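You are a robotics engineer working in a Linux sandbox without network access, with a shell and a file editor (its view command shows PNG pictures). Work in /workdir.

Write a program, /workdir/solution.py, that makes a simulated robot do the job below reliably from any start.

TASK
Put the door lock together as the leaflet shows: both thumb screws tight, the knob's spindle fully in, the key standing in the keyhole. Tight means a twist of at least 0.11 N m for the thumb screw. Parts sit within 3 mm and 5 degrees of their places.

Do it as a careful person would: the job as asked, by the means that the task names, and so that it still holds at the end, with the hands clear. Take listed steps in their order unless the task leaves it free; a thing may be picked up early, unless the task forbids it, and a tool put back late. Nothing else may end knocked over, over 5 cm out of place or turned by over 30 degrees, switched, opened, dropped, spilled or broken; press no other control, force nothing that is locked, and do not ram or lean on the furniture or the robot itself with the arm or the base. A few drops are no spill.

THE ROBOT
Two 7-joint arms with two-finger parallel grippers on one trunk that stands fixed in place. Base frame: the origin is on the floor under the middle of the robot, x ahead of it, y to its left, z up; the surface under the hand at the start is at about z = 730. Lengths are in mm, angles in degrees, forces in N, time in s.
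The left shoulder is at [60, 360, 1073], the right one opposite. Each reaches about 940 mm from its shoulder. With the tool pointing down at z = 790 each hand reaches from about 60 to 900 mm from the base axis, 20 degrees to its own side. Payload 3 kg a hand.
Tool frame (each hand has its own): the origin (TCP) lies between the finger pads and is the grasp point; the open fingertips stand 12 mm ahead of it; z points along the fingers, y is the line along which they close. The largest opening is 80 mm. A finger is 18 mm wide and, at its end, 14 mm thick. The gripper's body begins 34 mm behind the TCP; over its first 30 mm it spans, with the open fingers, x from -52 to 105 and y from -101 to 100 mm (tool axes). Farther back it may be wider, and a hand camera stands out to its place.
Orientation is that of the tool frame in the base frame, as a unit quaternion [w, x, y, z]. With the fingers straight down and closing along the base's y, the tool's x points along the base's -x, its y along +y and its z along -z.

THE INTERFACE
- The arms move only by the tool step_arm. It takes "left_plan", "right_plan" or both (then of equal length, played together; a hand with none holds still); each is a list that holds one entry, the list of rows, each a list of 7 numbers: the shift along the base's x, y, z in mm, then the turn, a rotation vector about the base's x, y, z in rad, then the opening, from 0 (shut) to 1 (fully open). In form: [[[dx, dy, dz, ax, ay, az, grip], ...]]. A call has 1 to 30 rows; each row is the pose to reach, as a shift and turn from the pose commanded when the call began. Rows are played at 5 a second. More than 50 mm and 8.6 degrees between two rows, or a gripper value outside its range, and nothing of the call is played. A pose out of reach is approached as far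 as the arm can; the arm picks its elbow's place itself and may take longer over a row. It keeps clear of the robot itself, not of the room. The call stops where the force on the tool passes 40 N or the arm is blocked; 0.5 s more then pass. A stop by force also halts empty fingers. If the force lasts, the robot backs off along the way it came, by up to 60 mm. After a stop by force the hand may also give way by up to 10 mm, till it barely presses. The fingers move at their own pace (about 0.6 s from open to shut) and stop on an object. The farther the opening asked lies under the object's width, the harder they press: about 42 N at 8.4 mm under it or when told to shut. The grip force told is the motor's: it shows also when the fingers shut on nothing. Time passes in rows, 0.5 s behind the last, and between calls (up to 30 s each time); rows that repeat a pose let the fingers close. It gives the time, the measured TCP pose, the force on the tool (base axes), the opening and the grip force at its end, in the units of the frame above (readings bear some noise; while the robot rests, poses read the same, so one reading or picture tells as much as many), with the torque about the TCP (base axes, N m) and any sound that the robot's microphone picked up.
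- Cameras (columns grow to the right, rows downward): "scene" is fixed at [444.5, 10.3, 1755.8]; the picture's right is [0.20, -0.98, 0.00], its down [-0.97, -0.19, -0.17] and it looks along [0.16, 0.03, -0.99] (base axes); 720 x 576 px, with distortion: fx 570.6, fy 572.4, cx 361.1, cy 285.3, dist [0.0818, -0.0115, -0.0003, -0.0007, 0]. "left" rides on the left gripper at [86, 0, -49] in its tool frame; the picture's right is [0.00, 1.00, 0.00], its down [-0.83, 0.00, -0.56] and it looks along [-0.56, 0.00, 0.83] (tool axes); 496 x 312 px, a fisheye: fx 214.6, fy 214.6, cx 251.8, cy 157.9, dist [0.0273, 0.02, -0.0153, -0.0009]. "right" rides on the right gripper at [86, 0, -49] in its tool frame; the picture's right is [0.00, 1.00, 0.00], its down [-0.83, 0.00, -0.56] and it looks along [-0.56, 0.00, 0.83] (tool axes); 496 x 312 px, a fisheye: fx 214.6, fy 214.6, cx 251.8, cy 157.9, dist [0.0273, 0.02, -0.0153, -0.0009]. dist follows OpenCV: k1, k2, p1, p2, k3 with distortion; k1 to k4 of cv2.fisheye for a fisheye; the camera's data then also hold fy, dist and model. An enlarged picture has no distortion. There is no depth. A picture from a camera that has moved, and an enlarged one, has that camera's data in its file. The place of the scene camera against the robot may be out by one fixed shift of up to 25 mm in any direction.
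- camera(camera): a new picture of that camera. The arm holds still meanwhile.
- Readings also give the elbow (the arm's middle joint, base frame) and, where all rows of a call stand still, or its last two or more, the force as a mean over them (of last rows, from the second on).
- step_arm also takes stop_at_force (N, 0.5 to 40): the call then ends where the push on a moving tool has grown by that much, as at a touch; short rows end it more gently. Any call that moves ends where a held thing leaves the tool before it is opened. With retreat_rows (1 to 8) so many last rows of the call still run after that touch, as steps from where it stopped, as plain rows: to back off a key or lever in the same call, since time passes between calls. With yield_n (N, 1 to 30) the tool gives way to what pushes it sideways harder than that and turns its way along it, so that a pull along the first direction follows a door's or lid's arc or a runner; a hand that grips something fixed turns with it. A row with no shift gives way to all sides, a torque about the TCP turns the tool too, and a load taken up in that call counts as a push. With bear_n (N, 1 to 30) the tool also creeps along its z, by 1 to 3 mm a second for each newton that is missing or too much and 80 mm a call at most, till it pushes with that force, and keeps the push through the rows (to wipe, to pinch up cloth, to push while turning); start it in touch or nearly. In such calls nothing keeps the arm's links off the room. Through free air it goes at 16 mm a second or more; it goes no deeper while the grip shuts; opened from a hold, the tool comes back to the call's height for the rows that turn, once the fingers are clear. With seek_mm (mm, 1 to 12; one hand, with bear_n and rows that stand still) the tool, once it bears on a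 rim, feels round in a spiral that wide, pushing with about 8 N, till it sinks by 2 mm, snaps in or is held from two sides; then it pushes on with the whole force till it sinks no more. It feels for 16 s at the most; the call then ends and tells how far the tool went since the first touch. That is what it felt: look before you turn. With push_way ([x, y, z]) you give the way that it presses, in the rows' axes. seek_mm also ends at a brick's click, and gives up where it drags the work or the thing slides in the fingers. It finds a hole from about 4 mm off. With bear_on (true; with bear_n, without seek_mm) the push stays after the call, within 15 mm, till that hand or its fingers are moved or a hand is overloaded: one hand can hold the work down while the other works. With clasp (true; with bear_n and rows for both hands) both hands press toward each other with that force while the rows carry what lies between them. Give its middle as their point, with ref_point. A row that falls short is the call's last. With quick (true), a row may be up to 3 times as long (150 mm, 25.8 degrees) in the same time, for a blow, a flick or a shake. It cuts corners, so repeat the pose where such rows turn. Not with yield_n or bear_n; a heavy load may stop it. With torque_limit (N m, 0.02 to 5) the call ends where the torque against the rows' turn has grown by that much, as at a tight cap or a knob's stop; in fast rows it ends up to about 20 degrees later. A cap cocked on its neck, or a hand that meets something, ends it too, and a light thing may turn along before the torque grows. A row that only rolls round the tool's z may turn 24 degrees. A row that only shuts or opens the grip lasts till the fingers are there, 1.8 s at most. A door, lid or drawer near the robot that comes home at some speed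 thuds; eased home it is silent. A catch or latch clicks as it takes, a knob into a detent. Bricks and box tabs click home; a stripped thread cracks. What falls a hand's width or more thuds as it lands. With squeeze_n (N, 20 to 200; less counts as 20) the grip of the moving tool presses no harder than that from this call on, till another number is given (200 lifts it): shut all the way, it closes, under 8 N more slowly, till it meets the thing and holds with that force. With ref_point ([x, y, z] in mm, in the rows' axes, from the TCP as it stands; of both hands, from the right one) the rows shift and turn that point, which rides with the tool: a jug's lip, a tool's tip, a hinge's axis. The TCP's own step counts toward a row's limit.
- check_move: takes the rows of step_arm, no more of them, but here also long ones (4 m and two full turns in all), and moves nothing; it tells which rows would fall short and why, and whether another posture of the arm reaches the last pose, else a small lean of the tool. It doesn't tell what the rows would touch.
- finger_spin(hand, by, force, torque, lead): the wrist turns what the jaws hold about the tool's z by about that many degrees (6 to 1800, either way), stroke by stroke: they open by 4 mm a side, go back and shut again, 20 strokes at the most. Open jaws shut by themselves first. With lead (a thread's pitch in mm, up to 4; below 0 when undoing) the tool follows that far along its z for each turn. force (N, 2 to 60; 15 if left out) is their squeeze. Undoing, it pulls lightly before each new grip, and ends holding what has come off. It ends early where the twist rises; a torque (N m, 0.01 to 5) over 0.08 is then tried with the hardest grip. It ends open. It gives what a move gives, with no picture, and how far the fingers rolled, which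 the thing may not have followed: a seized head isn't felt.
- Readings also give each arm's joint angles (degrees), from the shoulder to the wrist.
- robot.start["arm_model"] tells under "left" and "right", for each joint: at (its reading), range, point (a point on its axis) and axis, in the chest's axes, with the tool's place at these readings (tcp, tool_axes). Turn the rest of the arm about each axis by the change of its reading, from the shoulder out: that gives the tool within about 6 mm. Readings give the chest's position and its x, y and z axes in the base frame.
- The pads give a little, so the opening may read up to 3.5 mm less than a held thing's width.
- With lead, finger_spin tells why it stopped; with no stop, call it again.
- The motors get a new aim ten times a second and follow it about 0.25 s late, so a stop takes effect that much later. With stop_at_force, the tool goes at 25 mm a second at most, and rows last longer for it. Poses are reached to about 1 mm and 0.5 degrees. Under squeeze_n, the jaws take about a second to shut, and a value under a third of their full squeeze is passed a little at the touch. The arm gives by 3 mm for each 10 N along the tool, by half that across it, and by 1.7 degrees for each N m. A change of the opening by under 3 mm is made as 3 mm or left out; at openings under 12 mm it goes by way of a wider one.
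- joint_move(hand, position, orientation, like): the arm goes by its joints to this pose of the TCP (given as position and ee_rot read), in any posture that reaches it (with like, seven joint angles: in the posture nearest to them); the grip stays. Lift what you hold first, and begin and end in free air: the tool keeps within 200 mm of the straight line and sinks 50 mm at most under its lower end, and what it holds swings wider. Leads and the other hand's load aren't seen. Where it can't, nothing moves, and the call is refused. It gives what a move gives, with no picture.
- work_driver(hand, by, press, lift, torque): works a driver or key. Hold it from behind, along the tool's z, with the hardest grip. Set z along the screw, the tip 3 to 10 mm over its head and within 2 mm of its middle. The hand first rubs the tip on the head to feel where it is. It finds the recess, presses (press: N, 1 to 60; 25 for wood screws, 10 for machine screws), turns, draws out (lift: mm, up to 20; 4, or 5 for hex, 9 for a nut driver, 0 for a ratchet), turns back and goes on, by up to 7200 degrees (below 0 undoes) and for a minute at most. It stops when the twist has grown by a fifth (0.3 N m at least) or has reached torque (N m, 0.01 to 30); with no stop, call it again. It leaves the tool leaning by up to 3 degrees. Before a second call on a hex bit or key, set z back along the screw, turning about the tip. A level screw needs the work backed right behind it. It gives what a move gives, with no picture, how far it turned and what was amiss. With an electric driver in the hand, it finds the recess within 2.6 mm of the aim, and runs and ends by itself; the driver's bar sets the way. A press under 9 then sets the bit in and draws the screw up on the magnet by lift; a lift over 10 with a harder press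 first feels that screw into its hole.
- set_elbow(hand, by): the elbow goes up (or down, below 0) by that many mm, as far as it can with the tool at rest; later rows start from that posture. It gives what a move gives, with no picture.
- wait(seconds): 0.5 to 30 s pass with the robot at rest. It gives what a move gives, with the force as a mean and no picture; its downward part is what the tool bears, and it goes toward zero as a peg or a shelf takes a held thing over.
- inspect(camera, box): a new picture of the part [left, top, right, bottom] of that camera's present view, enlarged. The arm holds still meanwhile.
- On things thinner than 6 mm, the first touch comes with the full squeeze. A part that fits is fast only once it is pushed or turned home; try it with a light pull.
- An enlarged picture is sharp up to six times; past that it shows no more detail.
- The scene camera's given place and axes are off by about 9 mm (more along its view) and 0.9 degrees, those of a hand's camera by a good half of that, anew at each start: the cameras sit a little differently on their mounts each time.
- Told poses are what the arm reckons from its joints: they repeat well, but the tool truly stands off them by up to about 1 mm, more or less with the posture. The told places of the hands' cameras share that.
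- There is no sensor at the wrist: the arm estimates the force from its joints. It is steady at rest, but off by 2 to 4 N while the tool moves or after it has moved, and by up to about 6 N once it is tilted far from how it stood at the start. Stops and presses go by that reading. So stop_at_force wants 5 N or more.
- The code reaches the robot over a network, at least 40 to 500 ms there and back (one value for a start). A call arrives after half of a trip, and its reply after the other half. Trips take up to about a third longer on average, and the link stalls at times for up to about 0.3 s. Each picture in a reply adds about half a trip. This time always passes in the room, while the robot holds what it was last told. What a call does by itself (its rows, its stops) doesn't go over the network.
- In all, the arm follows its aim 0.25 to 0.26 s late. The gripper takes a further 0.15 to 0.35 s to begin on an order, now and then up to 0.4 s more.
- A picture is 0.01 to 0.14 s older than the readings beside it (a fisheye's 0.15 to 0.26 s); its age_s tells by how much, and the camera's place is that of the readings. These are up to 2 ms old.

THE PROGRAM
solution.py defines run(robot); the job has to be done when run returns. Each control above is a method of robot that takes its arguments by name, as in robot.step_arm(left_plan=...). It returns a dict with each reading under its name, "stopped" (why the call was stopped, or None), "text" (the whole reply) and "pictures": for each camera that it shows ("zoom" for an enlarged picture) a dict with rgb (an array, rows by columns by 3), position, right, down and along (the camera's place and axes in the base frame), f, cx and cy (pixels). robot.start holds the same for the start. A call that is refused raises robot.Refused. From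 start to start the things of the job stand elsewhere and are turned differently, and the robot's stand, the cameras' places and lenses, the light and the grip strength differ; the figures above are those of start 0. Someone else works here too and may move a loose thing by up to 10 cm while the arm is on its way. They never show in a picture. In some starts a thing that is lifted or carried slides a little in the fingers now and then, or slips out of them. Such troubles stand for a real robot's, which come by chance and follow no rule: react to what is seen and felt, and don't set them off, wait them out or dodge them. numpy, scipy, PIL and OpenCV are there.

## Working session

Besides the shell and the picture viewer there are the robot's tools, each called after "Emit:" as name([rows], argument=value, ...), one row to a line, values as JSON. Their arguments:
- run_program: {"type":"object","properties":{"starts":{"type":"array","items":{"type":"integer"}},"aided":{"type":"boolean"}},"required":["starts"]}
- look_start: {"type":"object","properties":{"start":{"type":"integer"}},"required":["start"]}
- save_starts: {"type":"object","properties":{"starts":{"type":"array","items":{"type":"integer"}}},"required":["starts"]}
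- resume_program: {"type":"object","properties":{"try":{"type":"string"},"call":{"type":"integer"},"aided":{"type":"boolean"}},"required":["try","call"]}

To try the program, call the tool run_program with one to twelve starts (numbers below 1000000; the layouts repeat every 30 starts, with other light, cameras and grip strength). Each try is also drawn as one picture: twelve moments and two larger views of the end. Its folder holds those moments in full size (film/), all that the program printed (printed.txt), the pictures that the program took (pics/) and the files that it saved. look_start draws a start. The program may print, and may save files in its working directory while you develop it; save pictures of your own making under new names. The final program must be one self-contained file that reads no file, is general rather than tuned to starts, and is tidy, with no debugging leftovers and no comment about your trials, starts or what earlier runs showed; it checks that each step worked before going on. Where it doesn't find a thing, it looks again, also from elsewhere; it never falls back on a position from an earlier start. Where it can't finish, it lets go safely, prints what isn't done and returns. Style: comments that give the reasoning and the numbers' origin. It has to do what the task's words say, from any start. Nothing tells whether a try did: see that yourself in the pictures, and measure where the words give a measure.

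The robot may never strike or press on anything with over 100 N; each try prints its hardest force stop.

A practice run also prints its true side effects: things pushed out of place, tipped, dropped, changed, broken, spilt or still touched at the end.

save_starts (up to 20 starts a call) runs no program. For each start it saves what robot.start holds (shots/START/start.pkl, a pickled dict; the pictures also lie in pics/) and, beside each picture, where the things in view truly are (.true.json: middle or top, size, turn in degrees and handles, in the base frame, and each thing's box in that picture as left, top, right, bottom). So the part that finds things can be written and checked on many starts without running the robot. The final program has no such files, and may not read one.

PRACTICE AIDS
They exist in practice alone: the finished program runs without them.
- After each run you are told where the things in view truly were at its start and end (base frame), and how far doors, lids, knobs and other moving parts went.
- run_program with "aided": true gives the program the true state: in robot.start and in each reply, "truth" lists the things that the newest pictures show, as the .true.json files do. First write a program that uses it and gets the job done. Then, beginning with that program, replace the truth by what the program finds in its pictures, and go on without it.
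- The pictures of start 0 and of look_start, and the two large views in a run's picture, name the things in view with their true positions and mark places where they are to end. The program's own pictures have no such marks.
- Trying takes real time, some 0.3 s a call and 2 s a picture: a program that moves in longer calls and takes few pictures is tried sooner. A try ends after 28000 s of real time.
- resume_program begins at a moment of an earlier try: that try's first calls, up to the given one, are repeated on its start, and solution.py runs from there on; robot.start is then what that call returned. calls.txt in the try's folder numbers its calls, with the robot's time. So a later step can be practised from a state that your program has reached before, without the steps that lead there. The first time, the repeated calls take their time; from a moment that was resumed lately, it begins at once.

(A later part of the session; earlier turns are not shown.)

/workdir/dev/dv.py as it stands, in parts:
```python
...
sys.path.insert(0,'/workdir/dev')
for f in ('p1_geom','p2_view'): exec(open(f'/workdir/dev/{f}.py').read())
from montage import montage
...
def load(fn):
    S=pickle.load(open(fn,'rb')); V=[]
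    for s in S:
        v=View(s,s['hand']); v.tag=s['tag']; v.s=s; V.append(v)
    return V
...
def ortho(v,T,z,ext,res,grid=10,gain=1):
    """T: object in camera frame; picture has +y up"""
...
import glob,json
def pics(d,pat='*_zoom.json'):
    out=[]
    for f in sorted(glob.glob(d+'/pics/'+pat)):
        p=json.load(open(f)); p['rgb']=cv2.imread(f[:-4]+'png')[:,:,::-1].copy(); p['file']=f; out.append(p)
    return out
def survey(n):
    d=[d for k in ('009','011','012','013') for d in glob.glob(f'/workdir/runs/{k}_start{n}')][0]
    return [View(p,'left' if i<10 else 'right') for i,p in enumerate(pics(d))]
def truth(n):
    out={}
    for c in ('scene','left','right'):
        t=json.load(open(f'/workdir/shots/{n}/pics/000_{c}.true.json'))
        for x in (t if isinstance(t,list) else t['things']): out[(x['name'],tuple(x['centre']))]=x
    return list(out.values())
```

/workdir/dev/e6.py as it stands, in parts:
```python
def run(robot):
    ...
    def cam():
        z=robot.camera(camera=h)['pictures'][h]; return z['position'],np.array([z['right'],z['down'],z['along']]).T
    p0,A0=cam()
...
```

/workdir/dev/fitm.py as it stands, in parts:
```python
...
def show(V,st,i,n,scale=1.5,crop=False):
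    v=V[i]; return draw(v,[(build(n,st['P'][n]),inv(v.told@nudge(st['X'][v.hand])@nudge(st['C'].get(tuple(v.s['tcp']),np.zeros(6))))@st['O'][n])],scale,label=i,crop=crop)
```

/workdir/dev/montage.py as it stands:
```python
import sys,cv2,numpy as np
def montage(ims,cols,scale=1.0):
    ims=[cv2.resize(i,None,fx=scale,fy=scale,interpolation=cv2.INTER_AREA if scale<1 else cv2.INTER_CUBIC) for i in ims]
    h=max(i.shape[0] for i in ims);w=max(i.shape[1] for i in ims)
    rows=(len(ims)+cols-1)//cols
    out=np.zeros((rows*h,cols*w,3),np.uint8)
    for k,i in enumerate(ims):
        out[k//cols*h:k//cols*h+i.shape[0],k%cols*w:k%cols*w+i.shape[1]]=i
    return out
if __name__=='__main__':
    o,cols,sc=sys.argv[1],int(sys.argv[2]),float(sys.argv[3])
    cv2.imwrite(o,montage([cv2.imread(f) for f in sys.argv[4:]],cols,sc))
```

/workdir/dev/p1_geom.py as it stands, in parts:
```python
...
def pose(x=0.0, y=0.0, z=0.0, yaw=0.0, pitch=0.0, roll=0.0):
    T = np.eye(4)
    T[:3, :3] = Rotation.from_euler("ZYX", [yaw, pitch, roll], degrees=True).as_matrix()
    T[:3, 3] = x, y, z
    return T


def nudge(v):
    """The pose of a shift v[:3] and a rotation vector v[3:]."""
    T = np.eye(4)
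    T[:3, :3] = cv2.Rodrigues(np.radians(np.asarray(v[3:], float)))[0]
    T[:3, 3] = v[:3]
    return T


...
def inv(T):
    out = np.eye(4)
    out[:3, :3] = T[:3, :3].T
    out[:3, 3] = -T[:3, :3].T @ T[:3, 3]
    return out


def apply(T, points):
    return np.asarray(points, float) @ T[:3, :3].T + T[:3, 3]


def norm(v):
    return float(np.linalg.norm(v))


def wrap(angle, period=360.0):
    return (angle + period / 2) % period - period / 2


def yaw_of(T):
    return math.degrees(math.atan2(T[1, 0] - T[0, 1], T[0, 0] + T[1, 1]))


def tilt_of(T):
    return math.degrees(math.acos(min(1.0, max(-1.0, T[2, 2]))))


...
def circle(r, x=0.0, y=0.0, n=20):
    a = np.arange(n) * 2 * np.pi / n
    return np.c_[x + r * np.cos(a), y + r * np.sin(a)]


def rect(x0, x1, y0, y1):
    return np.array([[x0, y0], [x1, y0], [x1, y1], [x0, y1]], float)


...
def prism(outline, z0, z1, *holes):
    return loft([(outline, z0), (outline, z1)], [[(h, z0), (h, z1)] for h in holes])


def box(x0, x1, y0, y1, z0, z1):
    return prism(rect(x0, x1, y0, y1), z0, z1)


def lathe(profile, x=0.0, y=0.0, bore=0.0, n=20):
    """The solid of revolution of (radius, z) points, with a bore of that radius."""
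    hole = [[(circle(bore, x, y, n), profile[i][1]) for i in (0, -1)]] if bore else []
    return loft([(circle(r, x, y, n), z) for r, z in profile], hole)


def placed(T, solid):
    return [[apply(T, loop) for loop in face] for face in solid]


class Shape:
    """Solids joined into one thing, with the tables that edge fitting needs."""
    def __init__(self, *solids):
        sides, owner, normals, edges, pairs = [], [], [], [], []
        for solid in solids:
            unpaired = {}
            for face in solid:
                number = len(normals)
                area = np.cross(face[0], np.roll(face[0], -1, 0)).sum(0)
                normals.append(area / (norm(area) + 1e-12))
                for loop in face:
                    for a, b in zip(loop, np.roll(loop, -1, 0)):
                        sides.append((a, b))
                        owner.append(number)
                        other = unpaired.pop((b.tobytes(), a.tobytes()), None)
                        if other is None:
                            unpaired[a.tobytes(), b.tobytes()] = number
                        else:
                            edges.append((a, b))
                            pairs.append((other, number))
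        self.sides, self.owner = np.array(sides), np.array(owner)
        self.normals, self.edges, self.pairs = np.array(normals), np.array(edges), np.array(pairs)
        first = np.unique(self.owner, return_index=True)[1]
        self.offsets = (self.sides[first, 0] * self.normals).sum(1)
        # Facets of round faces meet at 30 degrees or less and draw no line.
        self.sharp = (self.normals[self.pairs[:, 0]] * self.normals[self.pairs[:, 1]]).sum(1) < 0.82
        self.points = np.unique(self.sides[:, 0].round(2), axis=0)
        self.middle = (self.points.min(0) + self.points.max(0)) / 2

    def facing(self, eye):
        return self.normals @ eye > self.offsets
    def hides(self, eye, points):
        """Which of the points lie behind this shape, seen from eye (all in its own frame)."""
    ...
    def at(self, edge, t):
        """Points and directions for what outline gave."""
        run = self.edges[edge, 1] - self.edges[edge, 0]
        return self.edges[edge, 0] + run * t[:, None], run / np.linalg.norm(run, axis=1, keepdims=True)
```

View /workdir/out/a.png

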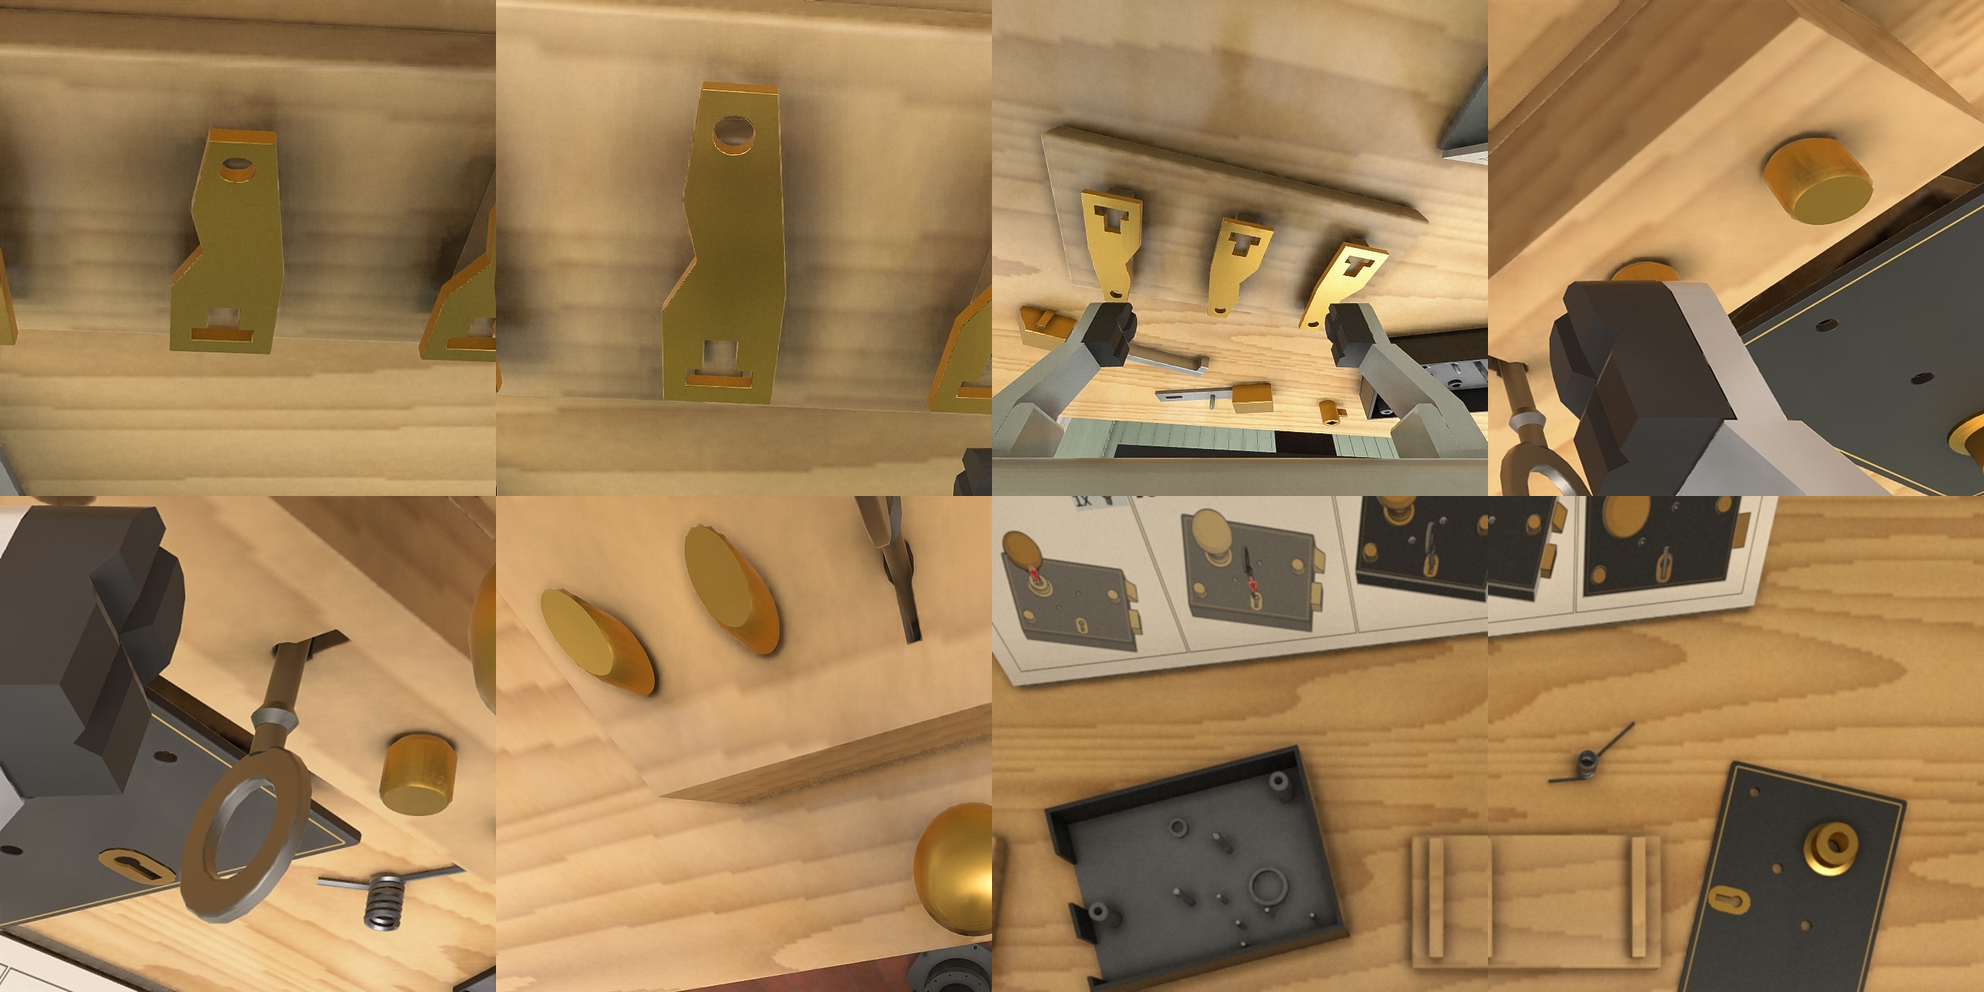

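```bash
cd /workdir; cp dev/p2_view.py dev/old_view.py; sed -i "s/('p1_geom','p2_view')/('p1_geom','old_view')/" dev/dv.py
cat > /tmp/v.py <<'E'
exec(open('/workdir/dev/fitm.py').read())
st=pickle.load(open('/workdir/dev/st.pkl','rb'))
for n in ('spring','cover','knob','key','screw','case'): print(n,' '.join(f'{k}={v:.2f}' for k,v in st['P'][n].items()))
V=load('/workdir/dev/orbit0.pkl')
cam=lambda v:v.told@nudge(st['X'][v.hand])
L=pose(829,347,730,-94); ims=[]
for i,z in ((147,6),(147,20),(145,6)): ims.append(ortho(V[i],inv(cam(V[i]))@L,z,(-100,100,-60,60),3.2))
S=survey(0); S0=pose(649,-172,730,-90)
ims.append(ortho(S[19],inv(cam(S[19]))@S0,36,(-100,100,-60,60),3.2))
ims.append(ortho(S[15],inv(cam(S[15]))@S0,36,(-100,100,-60,60),3.2))
S=survey(26); ims.append(ortho(S[15],inv(S[15].told)@pose(770,-170,730,-90),18,(-100,100,-60,60),3.2))
cv2.imwrite('/workdir/out/a.png',montage(ims,3,1))
E
python3 /tmp/v.py
```

```text
spring ro=5.74 ri=4.38 z0=2.39 H=14.10 w=0.84 ax=-3.42 ay=-4.73 az=2.01 bx=-23.65 by=0.69 cx=5.74 cy=2.98 cz=3.22 dx=37.84 dy=16.03
cover L=75.65 W=54.69 t=3.06 hr=3.25 sr=2.97 x1=-18.07 y1=-12.96 x2=11.94 y2=12.11 x3=60.05 y3=10.61 x4=-60.17 y4=-36.99 kx=7.94 ky=-33.02 kr=3.82 kw=2.12 kb=-46.18 la=72.99 lb=51.92 lw=0.74 f0=16.12 fz=3.72 f1=13.00 fy=5.27 r=12.58 rz=11.36 rt=11.58 H=13.81 rx=-36.18 ry=15.12 rb=6.40 er=7.53 e0=-42.96 e1=-32.09 eh=3.25
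knob s=3.73 z0=27.79 c0=11.02 z1=30.75 n=8.94 z2=32.72 n2=7.66 z3=39.94 r0=11.00 r1=17.21 r2=20.15 r3=22.44 r4=23.10 r5=22.23 r6=21.00 r7=17.46 r8=13.82 rt=3.00 H=73.60
key r=3.03 c0=43.30 cr=4.55 c1=43.97 c2=46.95 c3=45.84 r2=2.99 bz=63.14 ro=13.16 ri=8.18 t=1.79
screw r=7.87 z0=10.40 H=21.19 c=1.25 rt=7.07
case W=54.98 t=2.75 H=20.56 f=2.65 n0=-27.70 n1=1.67 n2=22.41 n3=45.82 br=5.52 bh=20.33 bb=2.51 bx1=60.18 by1=10.55 bx2=-60.15 by2=-37.10 pr=2.63 pt=1.63 sr=2.62 st=1.63 ph=24.27 pc=3.01 px=-18.05 py=-12.98 sx=12.02 sy=12.07 gr=2.03 gt=1.01 gh=13.78 gc=2.99 gx1=-8.01 gy1=16.59 gx2=-15.01 gy2=34.52 gx3=-15.03 gy3=47.73 gx4=-33.55 gy4=31.59 gx5=-58.71 gy5=41.13 ro=11.77 ri=9.56 rh=6.16 rx=-36.08 ry=15.07 ko=5.35 ki=3.70 kh=5.75 kx=8.03 ky=-33.01
```

View /workdir/out/a.png

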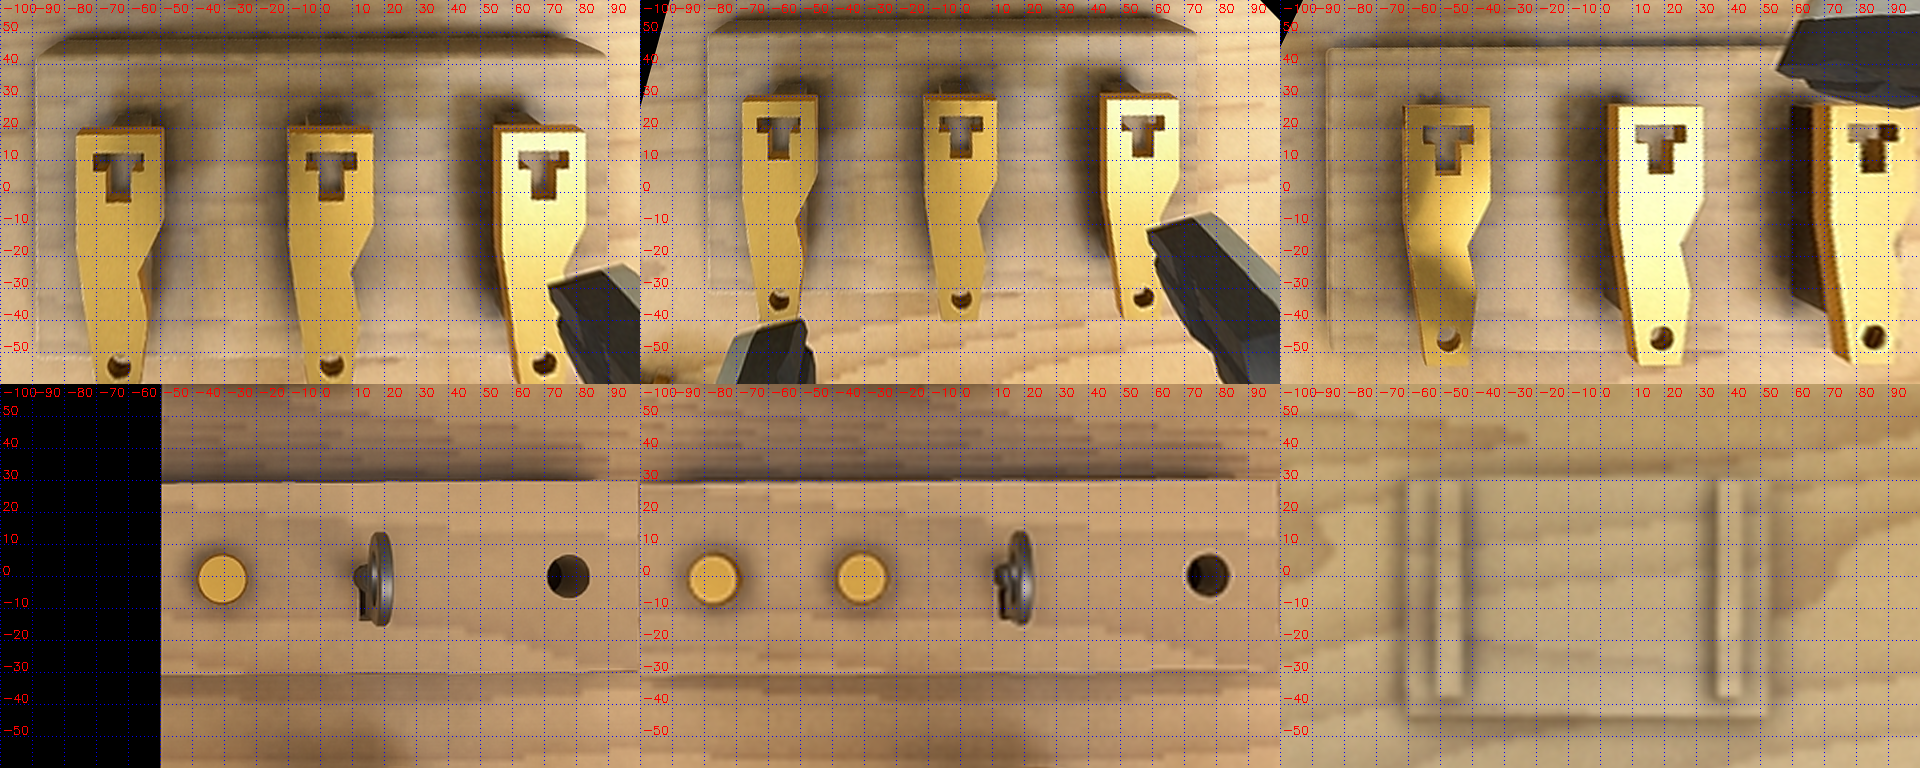

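```bash
cd /workdir; python3 - <<'E'
s=open('dev/p1_geom.py').read()
s=s.replace('''def placed(T, solid):''','''def rod(a, b, r):
    run = np.subtract(b, a)
    T = pose(*a, yaw=math.degrees(math.atan2(run[1], run[0])), pitch=90)
    return placed(T, lathe([(r, 0), (r, norm(run))], n=12))


def placed(T, solid):''')
s=s.replace('''def tilt_of(T):''','''def gap(A, B, points):
    """How far the points of a thing move at most between poses A and B."""
    return float(np.linalg.norm(apply(A, points) - apply(B, points), axis=1).max())


def tilt_of(T):''')
s=s.replace('''        self.middle = (self.points.min(0) + self.points.max(0)) / 2
''','''        self.middle = (self.points.min(0) + self.points.max(0)) / 2
        self.radius = float(np.linalg.norm(self.points - self.middle, axis=1).max())
''')
open('dev/p1_geom.py','w').write(s)
E
cat > dev/p2_view.py <<'E'
# ----------------------------------------------------------------------------
# Seeing. The parts are shiny and mirror the table, so their colour says
# little; they are found and measured by laying their edges on the pictures'.
# ----------------------------------------------------------------------------

# The hand camera in the tool frame, from the robot's data sheet.
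MOUNT = np.eye(4)
MOUNT[:3, :3] = Rotation.from_matrix([[0, -0.8268, -0.5625], [1, 0, 0], [0, -0.5625, 0.8268]]).as_matrix()
MOUNT[:3, 3] = 86, 0, -48.7
BINS = 8  # edge directions that are told apart when searching


def edge_maps(tone, level):
    """Per edge direction, how much each pixel looks like such an edge (0 to 1); level is a half-sure slope."""
    gx, gy = (cv2.Sobel(tone, cv2.CV_32F, *order, scale=1 / 8) for order in ((1, 0), (0, 1)))
    add = np.ones((1, 3), np.float32)
    xx, yy, xy = (cv2.transform(product, add) for product in (gx * gx, gy * gy, gx * gy))
    angles = np.arange(BINS) * 2 * np.pi / BINS
    scale = 1 / (xx + yy + level ** 2)
    c, s = (xx - yy) * scale, 2 * xy * scale
    return np.array([np.maximum(math.cos(a) * c + math.sin(a) * s, 0) for a in angles])


def tolerant(maps, radius):
    """Edge maps that forgive a miss by radius pixels, but still like a hit best."""
    disc = cv2.getStructuringElement(cv2.MORPH_ELLIPSE, (2 * radius + 1,) * 2)
    return np.array([cv2.blur(cv2.dilate(m, disc), (radius | 1,) * 2) for m in maps])


def direction_bin(normal):
    return np.rint(np.arctan2(normal[..., 1], normal[..., 0]) * BINS / np.pi).astype(int) % BINS


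class View:
    """An enlarged (pinhole) picture of a hand camera."""

    def __init__(self, picture, arm):
        self.rgb, self.f, self.arm = picture["rgb"], picture["f"], arm
        self.centre = np.array([picture["cx"], picture["cy"]], float)
        self.told = np.eye(4)
        axes = np.array([picture["right"], picture["down"], picture["along"]], float).T
        self.told[:3, :3] = Rotation.from_matrix(axes).as_matrix()
        self.told[:3, 3] = picture["position"]
        self.tool = self.told @ inv(MOUNT)
        self.blockers = []  # (shape, pose) of the fingers and of what they held
        # Logarithms make an edge on black iron count like one on bright brass.
        self.tone = cv2.GaussianBlur(np.log(np.float32(self.rgb) + 25), (0, 0), 0.7)
        self.maps = {}

    @property
    def camera(self):
        return self.told @ self.arm.mounting

    def pixels(self, points):
        """Where points of the camera's frame show."""
        return self.f * points[..., :2] / np.maximum(points[..., 2:], 1.0) + self.centre

    def shows(self, uv, margin=4):
        return ((uv > margin) & (uv < np.array(self.rgb.shape[1::-1]) - 1 - margin)).all(-1)

    def lines(self, T, points, directions):
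        """Camera coordinates, pixels and picture normals of edge points of a thing at T."""
        seen = inv(self.camera) @ T
        local = apply(seen, points)
        uv = self.pixels(local)
        run = self.pixels(local + 0.1 * directions @ seen[:3, :3].T) - uv
        run /= np.linalg.norm(run, axis=1, keepdims=True) + 1e-9
        return local, uv, np.c_[-run[:, 1], run[:, 0]]

    def samples(self, shape, T, others=(), spacing=4.0):
        """Points and directions, some pixels apart, on those edges of shape at T that show here."""
        camera = self.camera
        middle = apply(inv(camera) @ T, shape.middle)
        step = spacing * max(middle[2], 40.0) / self.f
        points, directions = shape.at(*shape.outline((inv(T) @ camera)[:3, 3], step))
        world = apply(T, points)
        local = apply(inv(camera), world)
        keep = np.flatnonzero(self.shows(self.pixels(local)) & (local[:, 2] > 10))
        for other, where in [(shape, T), *others, *self.blockers]:
            if other is not shape or where is T:
                back = inv(where)
                keep = keep[~other.hides(apply(back, camera[:3, 3]), apply(back, world[keep]))]
        return points[keep], directions[keep]

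    def nearest_edges(self, uv, normal, reach):
        """The picture's edge next to each sample: its offset in pixels, and how sure it is."""
        offsets = np.arange(-reach - 2, reach + 3, dtype=np.float32)
        run = np.c_[normal[:, 1], -normal[:, 0]]
        profile = 0
        for side in (-1.5, 0, 1.5):
            grid = np.float32((uv + side * run)[:, None] + offsets[None, :, None] * normal[:, None])
            profile = profile + cv2.remap(self.tone, grid, None, cv2.INTER_LINEAR,
                                          borderMode=cv2.BORDER_REPLICATE) / 3
        slope = np.linalg.norm(profile[:, 2:] - profile[:, :-2], axis=2) / 2
        left, mid, right = slope[:, :-2], slope[:, 1:-1], slope[:, 2:]
        offsets = offsets[2:-2] + 0.5 * (left - right) / np.minimum(left - 2 * mid + right, -1e-6)
        # Grain and wood figure stay under about 0.03 per pixel; real edges saturate the weight.
        sure = np.where((mid >= left) & (mid > right), mid ** 2 / (mid ** 2 + 0.04 ** 2), 0)
        best = np.argmax(sure * np.sqrt(mid) / (1 + (offsets / (0.5 * reach)) ** 2), axis=1)
        rows = np.arange(len(uv))
        return np.clip(offsets[rows, best], -reach, reach), sure[rows, best]

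    def response(self, radius):
        """Tolerant edge maps at half size; radius is in pixels of the full picture."""
        radius = int(np.clip(round(radius / 2), 1, 8))
        if not self.maps:
            self.maps[0] = edge_maps(self.tone, 0.06)[:, :496, :496].reshape(BINS, 248, 2, 248, 2).max((2, 4))
        if radius not in self.maps:
            self.maps[radius] = np.uint8(255 * tolerant(self.maps[0], radius))
        return self.maps[radius]


class Fit:
    """A measured pose. support is the share of the expected edges that the pictures show."""

    def __init__(self, T, support, information, count):
        self.T, self.support, self.information, self.count = T, support, information, count


def refine(shape, T, views, spread, frame, start=np.zeros(6), others=(), reaches=(1.6, 1.0, 0.6, 0.45)):
    """Least squares on the edges. The pose is T moved by a twist in frame, whose standard
    deviations beforehand are spread; each round looks for edges within its reach (mm)."""
    local, v = inv(frame) @ T, np.array(start, float)
    prior = np.diag(1 / np.square(spread))
    samples = [view.samples(shape, frame @ nudge(v) @ local, others) for view in views]
    used = [(view, s) for view, s in zip(views, samples) if len(s[0]) >= 12]
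    count = sum(len(s[0]) for _, s in used)
    information, support = np.zeros((6, 6)), 0.0
    for reach in reaches:
        T = frame @ nudge(v) @ local
        information, pull, support = np.zeros((6, 6)), np.zeros(6), 0.0
        for view, (points, directions) in used:
            seen, uv, normal = view.lines(T, points, directions)
            pixel = seen[:, 2] / view.f  # mm per pixel
            span = int(np.clip(round(reach / pixel.mean()), 2, 24))
            offset, sure = view.nearest_edges(uv, normal, span)
            across = np.c_[normal, -(normal * seen[:, :2]).sum(1) / seen[:, 2]]
            across = across @ (inv(view.camera) @ frame)[:3, :3]
            J = np.c_[across, np.radians(np.cross(apply(inv(frame) @ T, points) - v[:3], across))]
            # However many samples a picture gives, the shapes are good to about 0.05 mm only.
            variance = (0.05 ** 2 + (0.1 * pixel.mean()) ** 2) * max(len(points), 100)
            weight = sure / (1 + (offset / max(0.7, 0.3 * span)) ** 2) ** 2 / variance
            information += J.T @ (J * weight[:, None])
            pull += J.T @ (weight * offset * pixel)
            support += (sure * np.exp(-(offset / np.maximum(0.4 / pixel, 1.0)) ** 2)).sum() / count
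        v += np.linalg.solve(information + prior, pull - prior @ v)
    return Fit(frame @ nudge(v) @ local, support, information, count)


def likely_twists(shape, T, views, spread, frame, others, count):
    """The twists within two spreads that lay the edges best, by a random search that narrows down."""
    local = inv(frame) @ T
    tables = []
    for view in views:
        points, directions = view.samples(shape, T, others, 6.0)
        if len(points) >= 8:
            pick = np.unique(np.linspace(0, len(points) - 1, max(60, 240 // len(views))).astype(int))
            seen, _, normal = view.lines(T, points[pick], directions[pick])
            tables.append((view, np.float32(apply(local, points[pick])), direction_bin(normal), seen[:, 2].mean()))
    if not tables:
        return [np.zeros(6)]
    rng = np.random.default_rng(1)
    twists = np.r_[np.zeros((1, 6)), rng.uniform(-2, 2, (1500, 6)) * spread]
    arm = np.r_[np.ones(3), np.full(3, np.radians(np.linalg.norm(apply(local, shape.points), axis=1).max()))]
    slack = max(0.3 * (spread * arm).max(), 0.6)
    for scatter in (0.35, 0.2, 0.1, 0):
        turns = Rotation.from_rotvec(twists[:, 3:], degrees=True).as_matrix()
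        score = 0
        for view, points, bins, depth in tables:
            seen = inv(view.camera) @ frame
            moved = np.float32(seen[:3, :3] @ turns) @ points.T + np.float32(apply(seen, twists[:, :3]))[..., None]
            uv = moved[:, :2] * np.float32(view.f / 2) / np.maximum(moved[:, 2:], 1) + np.float32(view.centre / 2)[:, None]
            uv = np.clip(uv, 0, 247).astype(np.int32)
            score = score + view.response(slack * view.f / depth)[bins, uv[:, 1], uv[:, 0]].sum(1, dtype=float)
        twists = twists[np.argsort(-score * (1 - 0.004 * np.square(twists / spread).sum(1)))[:40]]
        if scatter:
            twists = np.r_[twists, np.repeat(twists, 14, 0) + rng.normal(0, scatter, (560, 6)) * spread]
            slack = max(0.6 * slack, 0.5)
    chosen = []
    for v in twists:
        if all(np.abs((v - other) * arm).max() > 1.5 for other in chosen):
            chosen.append(v)
    return chosen[:count]


def measure(shape, T, views, spread, others=(), frame=None, tries=2):
    """The pose near T that the views support best. spread tells how far off T may be
    (mm along and degrees about the axes of frame: level, through the thing's middle, if left out)."""
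    frame = pose(*apply(T, shape.middle)) if frame is None else frame
    spread = np.array(spread, float)
    starts = likely_twists(shape, T, views, spread, frame, others, tries)
    return max((refine(shape, T, views, spread, frame, v, others) for v in starts), key=lambda fit: fit.support)


class Chart:
    """Views from above, laid over each other at any height, to search the whole table for a shape."""

    CELL = 2  # mm

    def __init__(self, views, table, area):
        self.views, self.table, self.levels = views, table, {}
        self.origin = np.array([area[0], area[2]], float)
        self.size = np.array([area[1] - area[0], area[3] - area[2]], int) // self.CELL

    def rectified(self, view, image, height):
        """(first cell, picture at 1 mm a pixel, mask) of the level plane at that height."""
        camera = view.camera
        corners = (np.array([[0, 0], [495, 0], [0, 495], [495, 495]]) - view.centre) / view.f
        rays = np.c_[corners, np.ones(4)] @ camera[:3, :3].T
        ground = camera[:2, 3] + rays[:, :2] * (camera[2, 3] - self.table - height) / np.maximum(-rays[:, 2:], 0.1)
        first, last = (np.clip((ends - self.origin) // self.CELL, 0, self.size).astype(int)
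                       for ends in (ground.min(0), ground.max(0)))
        if (last - first).min() < 4:
            return None
        seen = inv(camera) @ pose(*(self.origin + first * self.CELL - 0.5), self.table + height)
        H = np.array([[view.f, 0, view.centre[0]], [0, view.f, view.centre[1]], [0, 0, 1]]) @ seen[:3, [0, 1, 3]]
        size, flags = tuple((last - first) * self.CELL), cv2.INTER_LINEAR | cv2.WARP_INVERSE_MAP
        mask = np.pad(np.ones((488, 488), np.float32), 4)
        for shape, where in view.blockers:
            outline = view.pixels(apply(inv(camera) @ where, shape.points))
            cv2.fillConvexPoly(mask, cv2.convexHull(np.int32(np.clip(outline, -5000, 5000))), 0)
        mask = cv2.warpPerspective(cv2.erode(mask, np.ones((5, 5))), H, size, flags=flags)
        return first, cv2.warpPerspective(image, H, size, flags=flags, borderMode=cv2.BORDER_REPLICATE), mask

    def level(self, height, slack):
        """Edge maps of that height, averaged over the views: only edges that lie there agree."""
        if (height, slack) not in self.levels:
            total = np.zeros((BINS, *self.size[::-1]), np.float32)
            seen = np.zeros(self.size[::-1], np.float32)
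            for view in self.views:
                found = self.rectified(view, view.tone, height)
                if found:
                    (i, j), tone, mask = found
                    maps = tolerant(edge_maps(tone, 0.1), slack)[:, ::self.CELL, ::self.CELL]
                    mask = mask[::self.CELL, ::self.CELL]
                    total[:, j:j + mask.shape[0], i:i + mask.shape[1]] += maps * mask
                    seen[j:j + mask.shape[0], i:i + mask.shape[1]] += mask
            total /= np.maximum(seen, 0.5)
            # A place with edges of every direction (print, say) speaks less for any one of them.
            total = np.maximum(total - 0.3 * np.roll(total, BINS // 2, 0), 0)
            self.levels[height, slack] = np.pad(np.uint16(255 * total), ((0, 0), (128, 128), (128, 128)))
        return self.levels[height, slack]

    def candidates(self, shape, rest, count, slack=1, turn=360):
        """(score, pose) of the places where shape, lying as rest says, matches best."""
        lying = pose(*-apply(rest, shape.middle)[:2]) @ rest
        eye = apply(inv(lying), [0.3, 0.2, 3000])
        points, directions = shape.at(*shape.outline(eye, 1.0))
        keep = np.flatnonzero(~shape.hides(eye, points) & (apply(lying, points)[:, 2] < 90))
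        keep = keep[np.linspace(0, len(keep) - 1, 80).astype(int)]
        points, directions = apply(lying, points[keep]), directions[keep] @ lying[:3, :3].T
        levels = [self.level(2 + 4 * int(z // 4), slack) for z in np.maximum(points[:, 2], 0)]
        w, h = self.size
        best, yaws = np.zeros((h, w), np.uint16), np.zeros((h, w), np.float32)
        step = math.degrees((1.5 + slack) / np.linalg.norm(points[:, :2], axis=1).max())
        for yaw in np.arange(0, turn, min(step, 10)):
            R = pose(yaw=yaw)
            cells = np.rint(apply(R, points)[:, :2] / self.CELL).astype(int) + 128
            total = np.zeros((h, w), np.uint16)
            for maps, k, (i, j) in zip(levels, direction_bin(apply(pose(yaw=yaw + 90), directions)), cells):
                total += maps[k, j:j + h, i:i + w]
            yaws[total > best] = yaw
            np.maximum(best, total, out=best)
        found = []
        for _ in range(count):
            j, i = np.unravel_index(best.argmax(), best.shape)
            x, y = self.origin + self.CELL * np.array([i, j])
            found.append((best[j, i] / 255 / len(points), pose(x, y, self.table, yaws[j, i]) @ lying))
            cv2.circle(best, (int(i), int(j)), 4 + int(shape.radius / 12), 0, -1)
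        return found


E
cat > dev/p3_models.py <<'E'
# ----------------------------------------------------------------------------
# The lock's parts, as measured in close pictures (to about 0.1 mm). Each has
# its origin on its underside and its axes along the case's when it is in place.
# ----------------------------------------------------------------------------

FLOOR, RIM = 2.7, 20.5  # top of the case's floor and of its walls
PIVOT, SPRING_PIN, HUB, KEYHOLE = (-18, -13), (12, 12), (-36.05, 15.05), (8, -33)
BOSSES = (60.1, 10.55), (-60.1, -37.05)
GUIDE_PINS = (-8, 16.6), (-15, 34.5), (-15, 47.7), (-33.5, 31.6), (-58.7, 41.1)


def stadium(r, x, y0, y1):
    a = np.linspace(0, np.pi, 9)
    return np.r_[np.c_[x + r * np.cos(a), y1 + r * np.sin(a)], np.c_[x - r * np.cos(a), y0 - r * np.sin(a)]]


def keyhole(x, y):
    a = np.linspace(-2.55, 2.55, 13)
    return np.r_[np.c_[x - 3.8 * np.sin(a), y + 3.8 * np.cos(a)], [(x - 2.1, y - 13.2), (x + 2.1, y - 13.2)]]


CASE = Shape(
    prism([(76, -55), (76, -27.7), (73.2, -27.7), (73.2, -52.2), (-73.2, -52.2), (-73.2, 52.2), (73.2, 52.2),
           (73.2, 45.8), (76, 45.8), (76, 55), (-76, 55), (-76, -55)], 0, RIM),
    box(73.2, 76, 1.7, 22.4, 0, RIM), box(-74, 76, -53, 53, 0, FLOOR),
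    *(lathe([(5.5, FLOOR), (5.5, 20.35)], *at, bore=2.5) for at in BOSSES),
    *(lathe([(2.6, FLOOR), (2.6, 21.25), (1.6, 24.25)], *at, n=14) for at in (PIVOT, SPRING_PIN)),
    *(lathe([(2, FLOOR), (2, 10.8), (1, 13.8)], *at, n=14) for at in GUIDE_PINS),
    lathe([(11.8, FLOOR), (11.8, 6.15)], *HUB, bore=9.55, n=24),
    lathe([(5.35, FLOOR), (5.35, 5.75)], *KEYHOLE, bore=3.7))

DEAD_BOLT = Shape(
    prism(rect(-58, 22.2, -10, 10), 0, 2.85, rect(-49.4, -32, -3.3, 3.3)),
    lathe([(2.4, 2.85), (2.4, 11.55), (1.4, 14.55)], n=14),
    box(22.2, 60, -13.7, 13.7, 0, 14.8), box(38, 44.1, -18, -13.7, 0, 11.9))

LEVER = Shape(prism(
    [(-6.9, 5.9), (30.3, 10.9), (60, 10.9), (60, -10.9), (36, -10.9), (24, -4.9), (12.2, -7.4), (-6.9, -4.9)],
    0, 2.85, circle(3.2, n=16),
    [(42.5, -3.35), (50.5, -3.35), (50.5, -6.6), (55.25, -6.6), (55.25, 6.6), (50.5, 6.6), (50.5, 3.35), (42.5, 3.35)]))

LATCH_BOLT = Shape(
    prism([(-108, 10.9), (-108, -6.7), (-101.3, -6.7), (-101.3, 3.3), (0, 3.3), (0, 10.9)], 0, 8.6),
    placed(pose(roll=90), prism([(0, 0), (36.2, 0), (36.2, 2.3), (25.1, 14.4), (0, 14.4)], -11, 11)),
    box(14.9, 19.8, -14.9, -11, 0, 11.5))

FOLLOWER = Shape(
    prism(circle(8.9, n=24), 0, 16.7, rect(-4.67, 4.67, -4.67, 4.67)),
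    placed(pose(yaw=23.2), prism(np.r_[stadium(2.5, 0, 0, 18.3)[:9], [(-2.5, 7.9), (2.5, 7.9)]], 4.25, 10)))

SPRING = Shape(
    lathe([(5.75, 0.5), (5.75, 14.1)], bore=4.1),
    rod((-3.4, -4.7, 1.5), (-23.65, 0.7, 1.5), 0.85), rod((5.7, 3, 2.9), (37.8, 16, 2.9), 0.85))

COVER = Shape(
    prism(rect(-75.8, 75.8, -54.8, 54.8), 0, 3, *(circle(3.25, *at, 14) for at in (PIVOT, SPRING_PIN)),
          *(circle(3, *at, 14) for at in BOSSES)),
    prism(rect(-73, 73, -51.9, 51.9), 3, 3.05, rect(-72.25, 72.25, -51.15, 51.15)),  # a brass line
    lathe([(16.1, 3), (16.1, 3.7), (13, 5.27), (12.6, 5.3), (12.6, 11.4), (11.6, 13.8)], *HUB, bore=6.4, n=24),
    prism(stadium(7.5, 8, -43, -32.1), 3, 3.25, keyhole(*KEYHOLE)))

SCREW = Shape(lathe([(1.6, 0), (2.4, 1), (2.4, 10)], n=14), lathe([(7.9, 10), (7.9, 19), (7.1, 20)]))

KNOB = Shape(
    box(-4, 4, -4, 4, 0, 28.5),
    lathe([(11, 28.5), (11, 31), (8.9, 32.7), (7.7, 40), (11, 42), (17.2, 45), (20.3, 49), (22.4, 53), (23.1, 57),
           (22.4, 61), (20.7, 65), (17.5, 68), (13.2, 71), (3, 73.6)], n=24))

KEY = Shape(
    lathe([(3, 0), (3, 43.3), (4.5, 44.5), (4.5, 46), (3, 47.2), (3, 50.5)], n=14),
    box(-1.5, 1.5, -12, -2.5, 5, 15),
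    placed(pose(z=63.1, pitch=90), prism(circle(13.2), -1.8, 1.8, circle(8.2))))

# What else stands on the table.
LEVER_HOLDER = Shape(box(-85, 85, -45, 45, 0, 8), *(box(x - 4, x + 4, -33, 30, 8, 20) for x in (-55, 0, 55)))
COVER_HOLDER = Shape(box(-60, 60, -40, 40, 0, 6), *(box(x - 4, x + 4, -35, 35, 6, 18) for x in (-45, 45)))
SCREW_HOLDER = Shape(prism(rect(-100, 100, -30, 30), 0, 36, circle(6.5, 75), keyhole(15, 0)))


E
cat > dev/lib.py <<'E'
import sys,pickle,glob,json,time,types
sys.path.insert(0,'/workdir/dev')
import os
for f in ('p1_geom','p2_view','p3_models','p4_arm','p5_plan','p6_find','p7_job'):
    if os.path.exists(f'/workdir/dev/{f}.py'): exec(compile(open(f'/workdir/dev/{f}.py').read(),f,'exec'))
from montage import montage
np.set_printoptions(precision=2,suppress=True,linewidth=200)
def pics(d,pat='*_zoom.json'):
    out=[]
    for f in sorted(glob.glob(d+'/pics/'+pat)):
        p=json.load(open(f)); p['rgb']=cv2.imread(f[:-4]+'png')[:,:,::-1].copy(); p['file']=f; out.append(p)
    return out
def fakearm(n): return types.SimpleNamespace(name=n,mounting=np.eye(4))
def survey(n,wide=False):
    d=[d for k in ('009','011','012','013') for d in glob.glob(f'/workdir/runs/{k}_start{n}')][0]
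    A=[fakearm('left'),fakearm('right')]
    return [View(p,A[i//10]) for i,p in enumerate(pics(d)) if wide or p['f']>500]
def truth(n):
    out={}
    for c in ('scene','left','right'):
        for x in json.load(open(f'/workdir/shots/{n}/pics/000_{c}.true.json'))['things']: out[(x['name'],tuple(x['centre']))]=x
    return list(out.values())
def draw(v,items,scale=2,label=None,crop=False,dots=True):
    im=cv2.resize(v.rgb[:,:,::-1],None,fx=scale,fy=scale,interpolation=cv2.INTER_CUBIC); U=[]
    for k,(shape,T) in enumerate(items):
        p,d=v.samples(shape,T,[x for j,x in enumerate(items) if j!=k],spacing=4)
        uv=v.pixels(apply(inv(v.camera)@T,p)); U.append(uv)
        for p in uv if dots else []: cv2.circle(im,tuple(np.int32(((p+0.5)*scale-0.5)*16)),10,[(255,0,0),(0,0,255),(0,200,0),(255,0,255)][k%4],-1,cv2.LINE_AA,4)
    if crop and len(U[0]):
        lo=np.maximum(U[0].min(0)-15,0)*scale; hi=(U[0].max(0)+15)*scale; im=im[int(lo[1]):int(hi[1]),int(lo[0]):int(hi[0])].copy()
    if label is not None: cv2.putText(im,str(label),(5,20),0,0.6,(255,0,0),2)
    return im
E
cat > /tmp/v.py <<'E'
exec(open('/workdir/dev/lib.py').read())
SH={'lock case':(CASE,0),'dead bolt':(DEAD_BOLT,0),'latch bolt':(LATCH_BOLT,0),'square-holed follower':(FOLLOWER,0),'latch spring':(SPRING,0),'lock lever':(LEVER,20),'lock cover':(COVER,12),'door knob':(KNOB,0),'screw holder':(SCREW_HOLDER,0),'lever holder':(LEVER_HOLDER,0),'cover holder':(COVER_HOLDER,0)}
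for n in map(int,sys.argv[1:]):
    V=survey(n); TR=truth(n); t0=time.time()
    charts=[Chart(V[:8],730,(480,1000,-120,680)),Chart(V[8:],730,(480,1000,-680,120))]; line=f'{n:2d} '
    for name,(sh,z) in SH.items():
        C=sorted([c for ch in charts for c in ch.candidates(sh,pose(z=z),5,slack=3 if 'cover' in name and 'hold' not in name else 1,turn=1 if 'knob' in name else 360)],key=lambda c:-c[0])
        tr=[t for t in TR if t['name']==name]
        if not tr: line+=' | --       '; continue
        ok=[any(norm(apply(T,sh.middle)[:2]-t['centre'][:2])<14 and ('knob' in name or abs(wrap(yaw_of(T)-t['yaw'],180 if 'holder' in name else 360))<20) for t in tr) for s,T in C]
        k=ok.index(True) if True in ok else -1
        f=ok.index(False)
        line+=f' |{k:2d} {C[k][0]*100:2.0f}/{C[f][0]*100:2.0f}'+('*' if k else ' ')
    print(line,round(time.time()-t0,1),flush=True)
E
echo '    | case      | dead     | latch    | foll     | spring   | lever    | cover   | knob  | sh | lh | ch'; (python3 /tmp/v.py $(seq 0 14) > /tmp/o1 &  python3 /tmp/v.py $(seq 15 29) > /tmp/o2; wait); cat /tmp/o1 /tmp/o2
```

```text
    | case      | dead     | latch    | foll     | spring   | lever    | cover   | knob  | sh | lh | ch
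 0  | 0 68/63  | 0 74/58  | 0 79/67  | 0 63/56  | 0 77/64  | 0 70/56  | 0 87/71  | 0 88/47  | 0 76/52  | 0 54/47  |-1 41/51* 5.1
 1  | 0 68/46  | 0 74/52  | 0 76/60  | 0 82/68  |-1 57/65* | 0 59/55  | 0 73/70  | 0 62/53  | 1 48/48* | 1 45/46* | 0 61/56  4.8
 2  | 0 69/62  | 0 81/59  | 1 65/67* | 0 80/65  | 0 78/66  |-1 50/56* | 0 86/75  | 0 88/48  | 0 63/52  | 0 46/43  |-1 39/50* 4.5
 3  | 0 70/42  | 0 74/54  | 0 84/66  | 0 59/54  | 0 68/67  | 0 63/58  | 1 64/70* | 0 88/53  | 0 55/46  | 0 46/45  | 0 70/51  5.4
 4  | 0 74/57  | 0 62/52  | 1 64/64* | 0 75/61  | 0 74/62  | 1 51/53* | 0 87/73  | 0 90/44  | 0 66/46  | --        | 0 65/48  4.6
 5  | 0 77/57  | 0 78/57  | 0 80/64  | 0 62/57  | 0 72/66  |-1 50/57* | 0 84/74  | 0 91/53  | 0 74/51  |-1 38/49* |-1 43/52* 4.8
 6  | 0 73/48  | 0 72/53  | 0 78/60  | 0 70/56  | 2 65/66* | 1 58/58* | 2 63/74* | 0 70/54  | 0 52/44  | --        | 4 43/52* 4.9
 7  | 0 77/46  | 0 66/57  | 0 73/64  | 0 71/62  | 0 77/62  |-1 49/58* | 1 73/75* | 0 71/47  | 0 59/48  | 0 50/42  | 4 44/48* 4.9
 8  | 0 66/34  |-1 46/52* | 1 68/81* | 0 80/61  | 2 58/60* | 8 48/55* | 2 60/72* | 0 84/53  | 0 57/49  | 0 48/39  | 0 69/48  5.0
 9  | 0 71/52  | 0 73/50  | 0 87/61  | 0 73/59  | 0 80/55  | 0 68/59  | 0 83/69  | 0 79/42  | 0 69/46  | 0 55/41  | 0 48/48  4.6
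10  | 0 69/44  | 3 53/60* | 0 76/66  | 0 68/57  | 0 76/69  |-1 49/59* | 2 65/79* | 0 79/45  | 0 50/47  | 1 44/44* | --        4.9
11  | 0 69/42  | 0 64/52  | 0 75/61  | 0 56/55  |-1 52/62* | 0 58/58  | 0 80/74  | 0 75/46  | 0 53/48  | 0 46/39  | 0 51/45  4.5
12  | 0 77/55  | 0 69/54  | 0 80/62  | 0 64/57  | 0 75/65  | 7 50/54* | 0 87/74  | 0 83/51  | 0 57/48  | 1 45/46* | 1 53/54* 4.5
13  | 0 61/47  | 0 65/53  | 2 60/61* | 0 64/57  | 0 74/59  | 1 60/61* | 0 80/71  | 0 83/41  | 0 56/44  | --        | 3 41/42* 4.9
14  | 0 77/60  | 0 79/49  | 0 70/66  | 0 81/69  | 0 69/61  | 0 58/57  | 0 83/79  | 0 91/46  | 0 55/46  | 0 48/43  |-1 37/52* 4.4
15  | 0 71/58  | 0 78/56  |-1 51/63* | 0 74/62  |-1 53/59* |-1 50/57* | 0 76/72  |-1 35/42* | 0 63/50  | 0 48/46  |-1 37/55* 5.1
16  | 0 77/65  | 0 71/57  | 0 75/65  | 0 77/65  | 0 73/62  | 0 68/56  | 0 85/76  | 0 67/44  | 0 58/49  | 0 51/47  |-1 36/56* 4.7
17  | 1 68/70* | 0 79/57  |-1 57/65* |-1 47/55* |-1 54/64* | 0 64/58  | 1 72/73* | 0 91/49  | 0 62/48  | --        | 7 42/49* 4.5
18  | 0 69/61  | 0 77/56  | 0 83/65  | 0 63/53  |-1 57/67* | 0 64/53  | 0 88/76  | 0 89/46  | 0 59/48  | 0 48/43  |-1 39/49* 5.0
19  | 0 73/45  | 0 82/61  |-1 56/62* | 1 57/58* | 0 79/60  | 0 65/60  | 0 84/74  | 0 74/51  | 0 64/48  | 0 50/41  | 0 79/51  4.7
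20  | 0 67/51  | 6 50/56* | 0 72/71  | 0 57/53  | 2 63/66* |-1 49/56* | 0 83/70  | 0 91/51  | 0 56/51  | --        |-1 41/53* 4.8
21  | 0 76/49  | 0 77/54  | 0 72/67  | 0 57/55  | 0 64/63  | 0 68/57  | 0 78/77  | 0 87/46  | 0 56/47  | --        |-1 40/54* 4.8
22  | 0 77/61  | 0 78/52  | 0 85/63  | 0 75/62  | 0 73/61  | 0 69/52  | 1 71/73* | 0 74/52  | 0 66/50  | 0 52/43  |-1 39/47* 4.9
23  | 0 77/51  | 0 70/54  | 0 77/63  | 0 79/66  | 0 74/65  | 0 61/58  | 0 87/74  | 0 74/49  | 0 61/45  | 0 47/46  | 8 44/50* 4.9
24  | 0 69/62  | 0 65/51  | 0 74/63  | 0 64/55  | 0 75/67  |-1 48/53* | 0 85/73  |-1 38/52* | 0 64/49  | 0 43/40  | --        4.8
25  | 0 72/63  | 0 69/56  | 0 78/62  | 0 72/65  | 0 71/61  | 0 65/61  |-1 43/87* | 0 79/50  | 0 65/45  | --        | 2 46/47* 5.0
26  | 0 72/53  | 0 57/50  | 0 84/65  | 1 59/60* |-1 56/67* | 1 56/60* | 0 83/73  | 0 72/45  | 0 50/45  | 0 48/42  | 0 62/46  4.6
27  | 0 76/49  | 0 72/51  | 0 74/65  | 0 59/56  | 0 76/58  | 0 54/53  | 0 82/73  | 0 88/44  | 0 62/45  | --        | 0 73/55  4.4
28  | 0 72/67  | 0 70/60  | 0 77/62  | 0 60/60  | 0 76/59  | 0 62/51  | 0 89/74  | 0 80/44  | 0 69/53  | --        | 4 43/48* 5.1
29  | 0 75/50  | 0 73/58  | 0 87/66  | 0 70/61  | 0 71/64  | 0 68/62  | 0 78/71  | 0 62/57  | 0 59/47  | 0 55/49  |-1 45/54* 4.3
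```

```bash
cd /workdir; cat > /tmp/v.py <<'E'
exec(open('/workdir/dev/lib.py').read())
def mosaic(V,fn):
    ch=Chart(V,730,(480,1000,-560,620)); tot=np.zeros((*(ch.size[::-1]*2),3),np.float32); cnt=np.zeros(tot.shape[:2],np.float32)
    for v in V:
        r=ch.rectified(v,fn(v),12)
        if r:
            (i,j),im,m=r; i*=2;j*=2; m=m*(abs(np.arange(m.shape[0])+j-560-v.told[1,3])<150)[:,None]; tot[j:j+m.shape[0],i:i+m.shape[1]]+=im*m[...,None]; cnt[j:j+m.shape[0],i:i+m.shape[1]]+=m
    return (tot/np.maximum(cnt,.5)[...,None]).transpose(1,0,2)[::-1,::-1]
def chroma(v):
    t=np.log(np.float32(cv2.GaussianBlur(v.rgb,(0,0),1))+8); c=np.stack([t[...,0]-t[...,2],t[...,0]-t[...,1],t[...,1]],-1)
    return c-np.median(c.reshape(-1,3),0)
ims=[]
for n in (8,11,17,26,13,19):
    m=mosaic(survey(n),chroma)
    ims+= [np.uint8(np.clip(128+m[...,k:k+1]*g,0,255)).repeat(3,2) for k,g in ((0,200),(1,500),(2,120))]
cv2.imwrite('/workdir/out/a.png',montage(ims,3,0.55))
E
python3 /tmp/v.py
```

```text
(no output)
```

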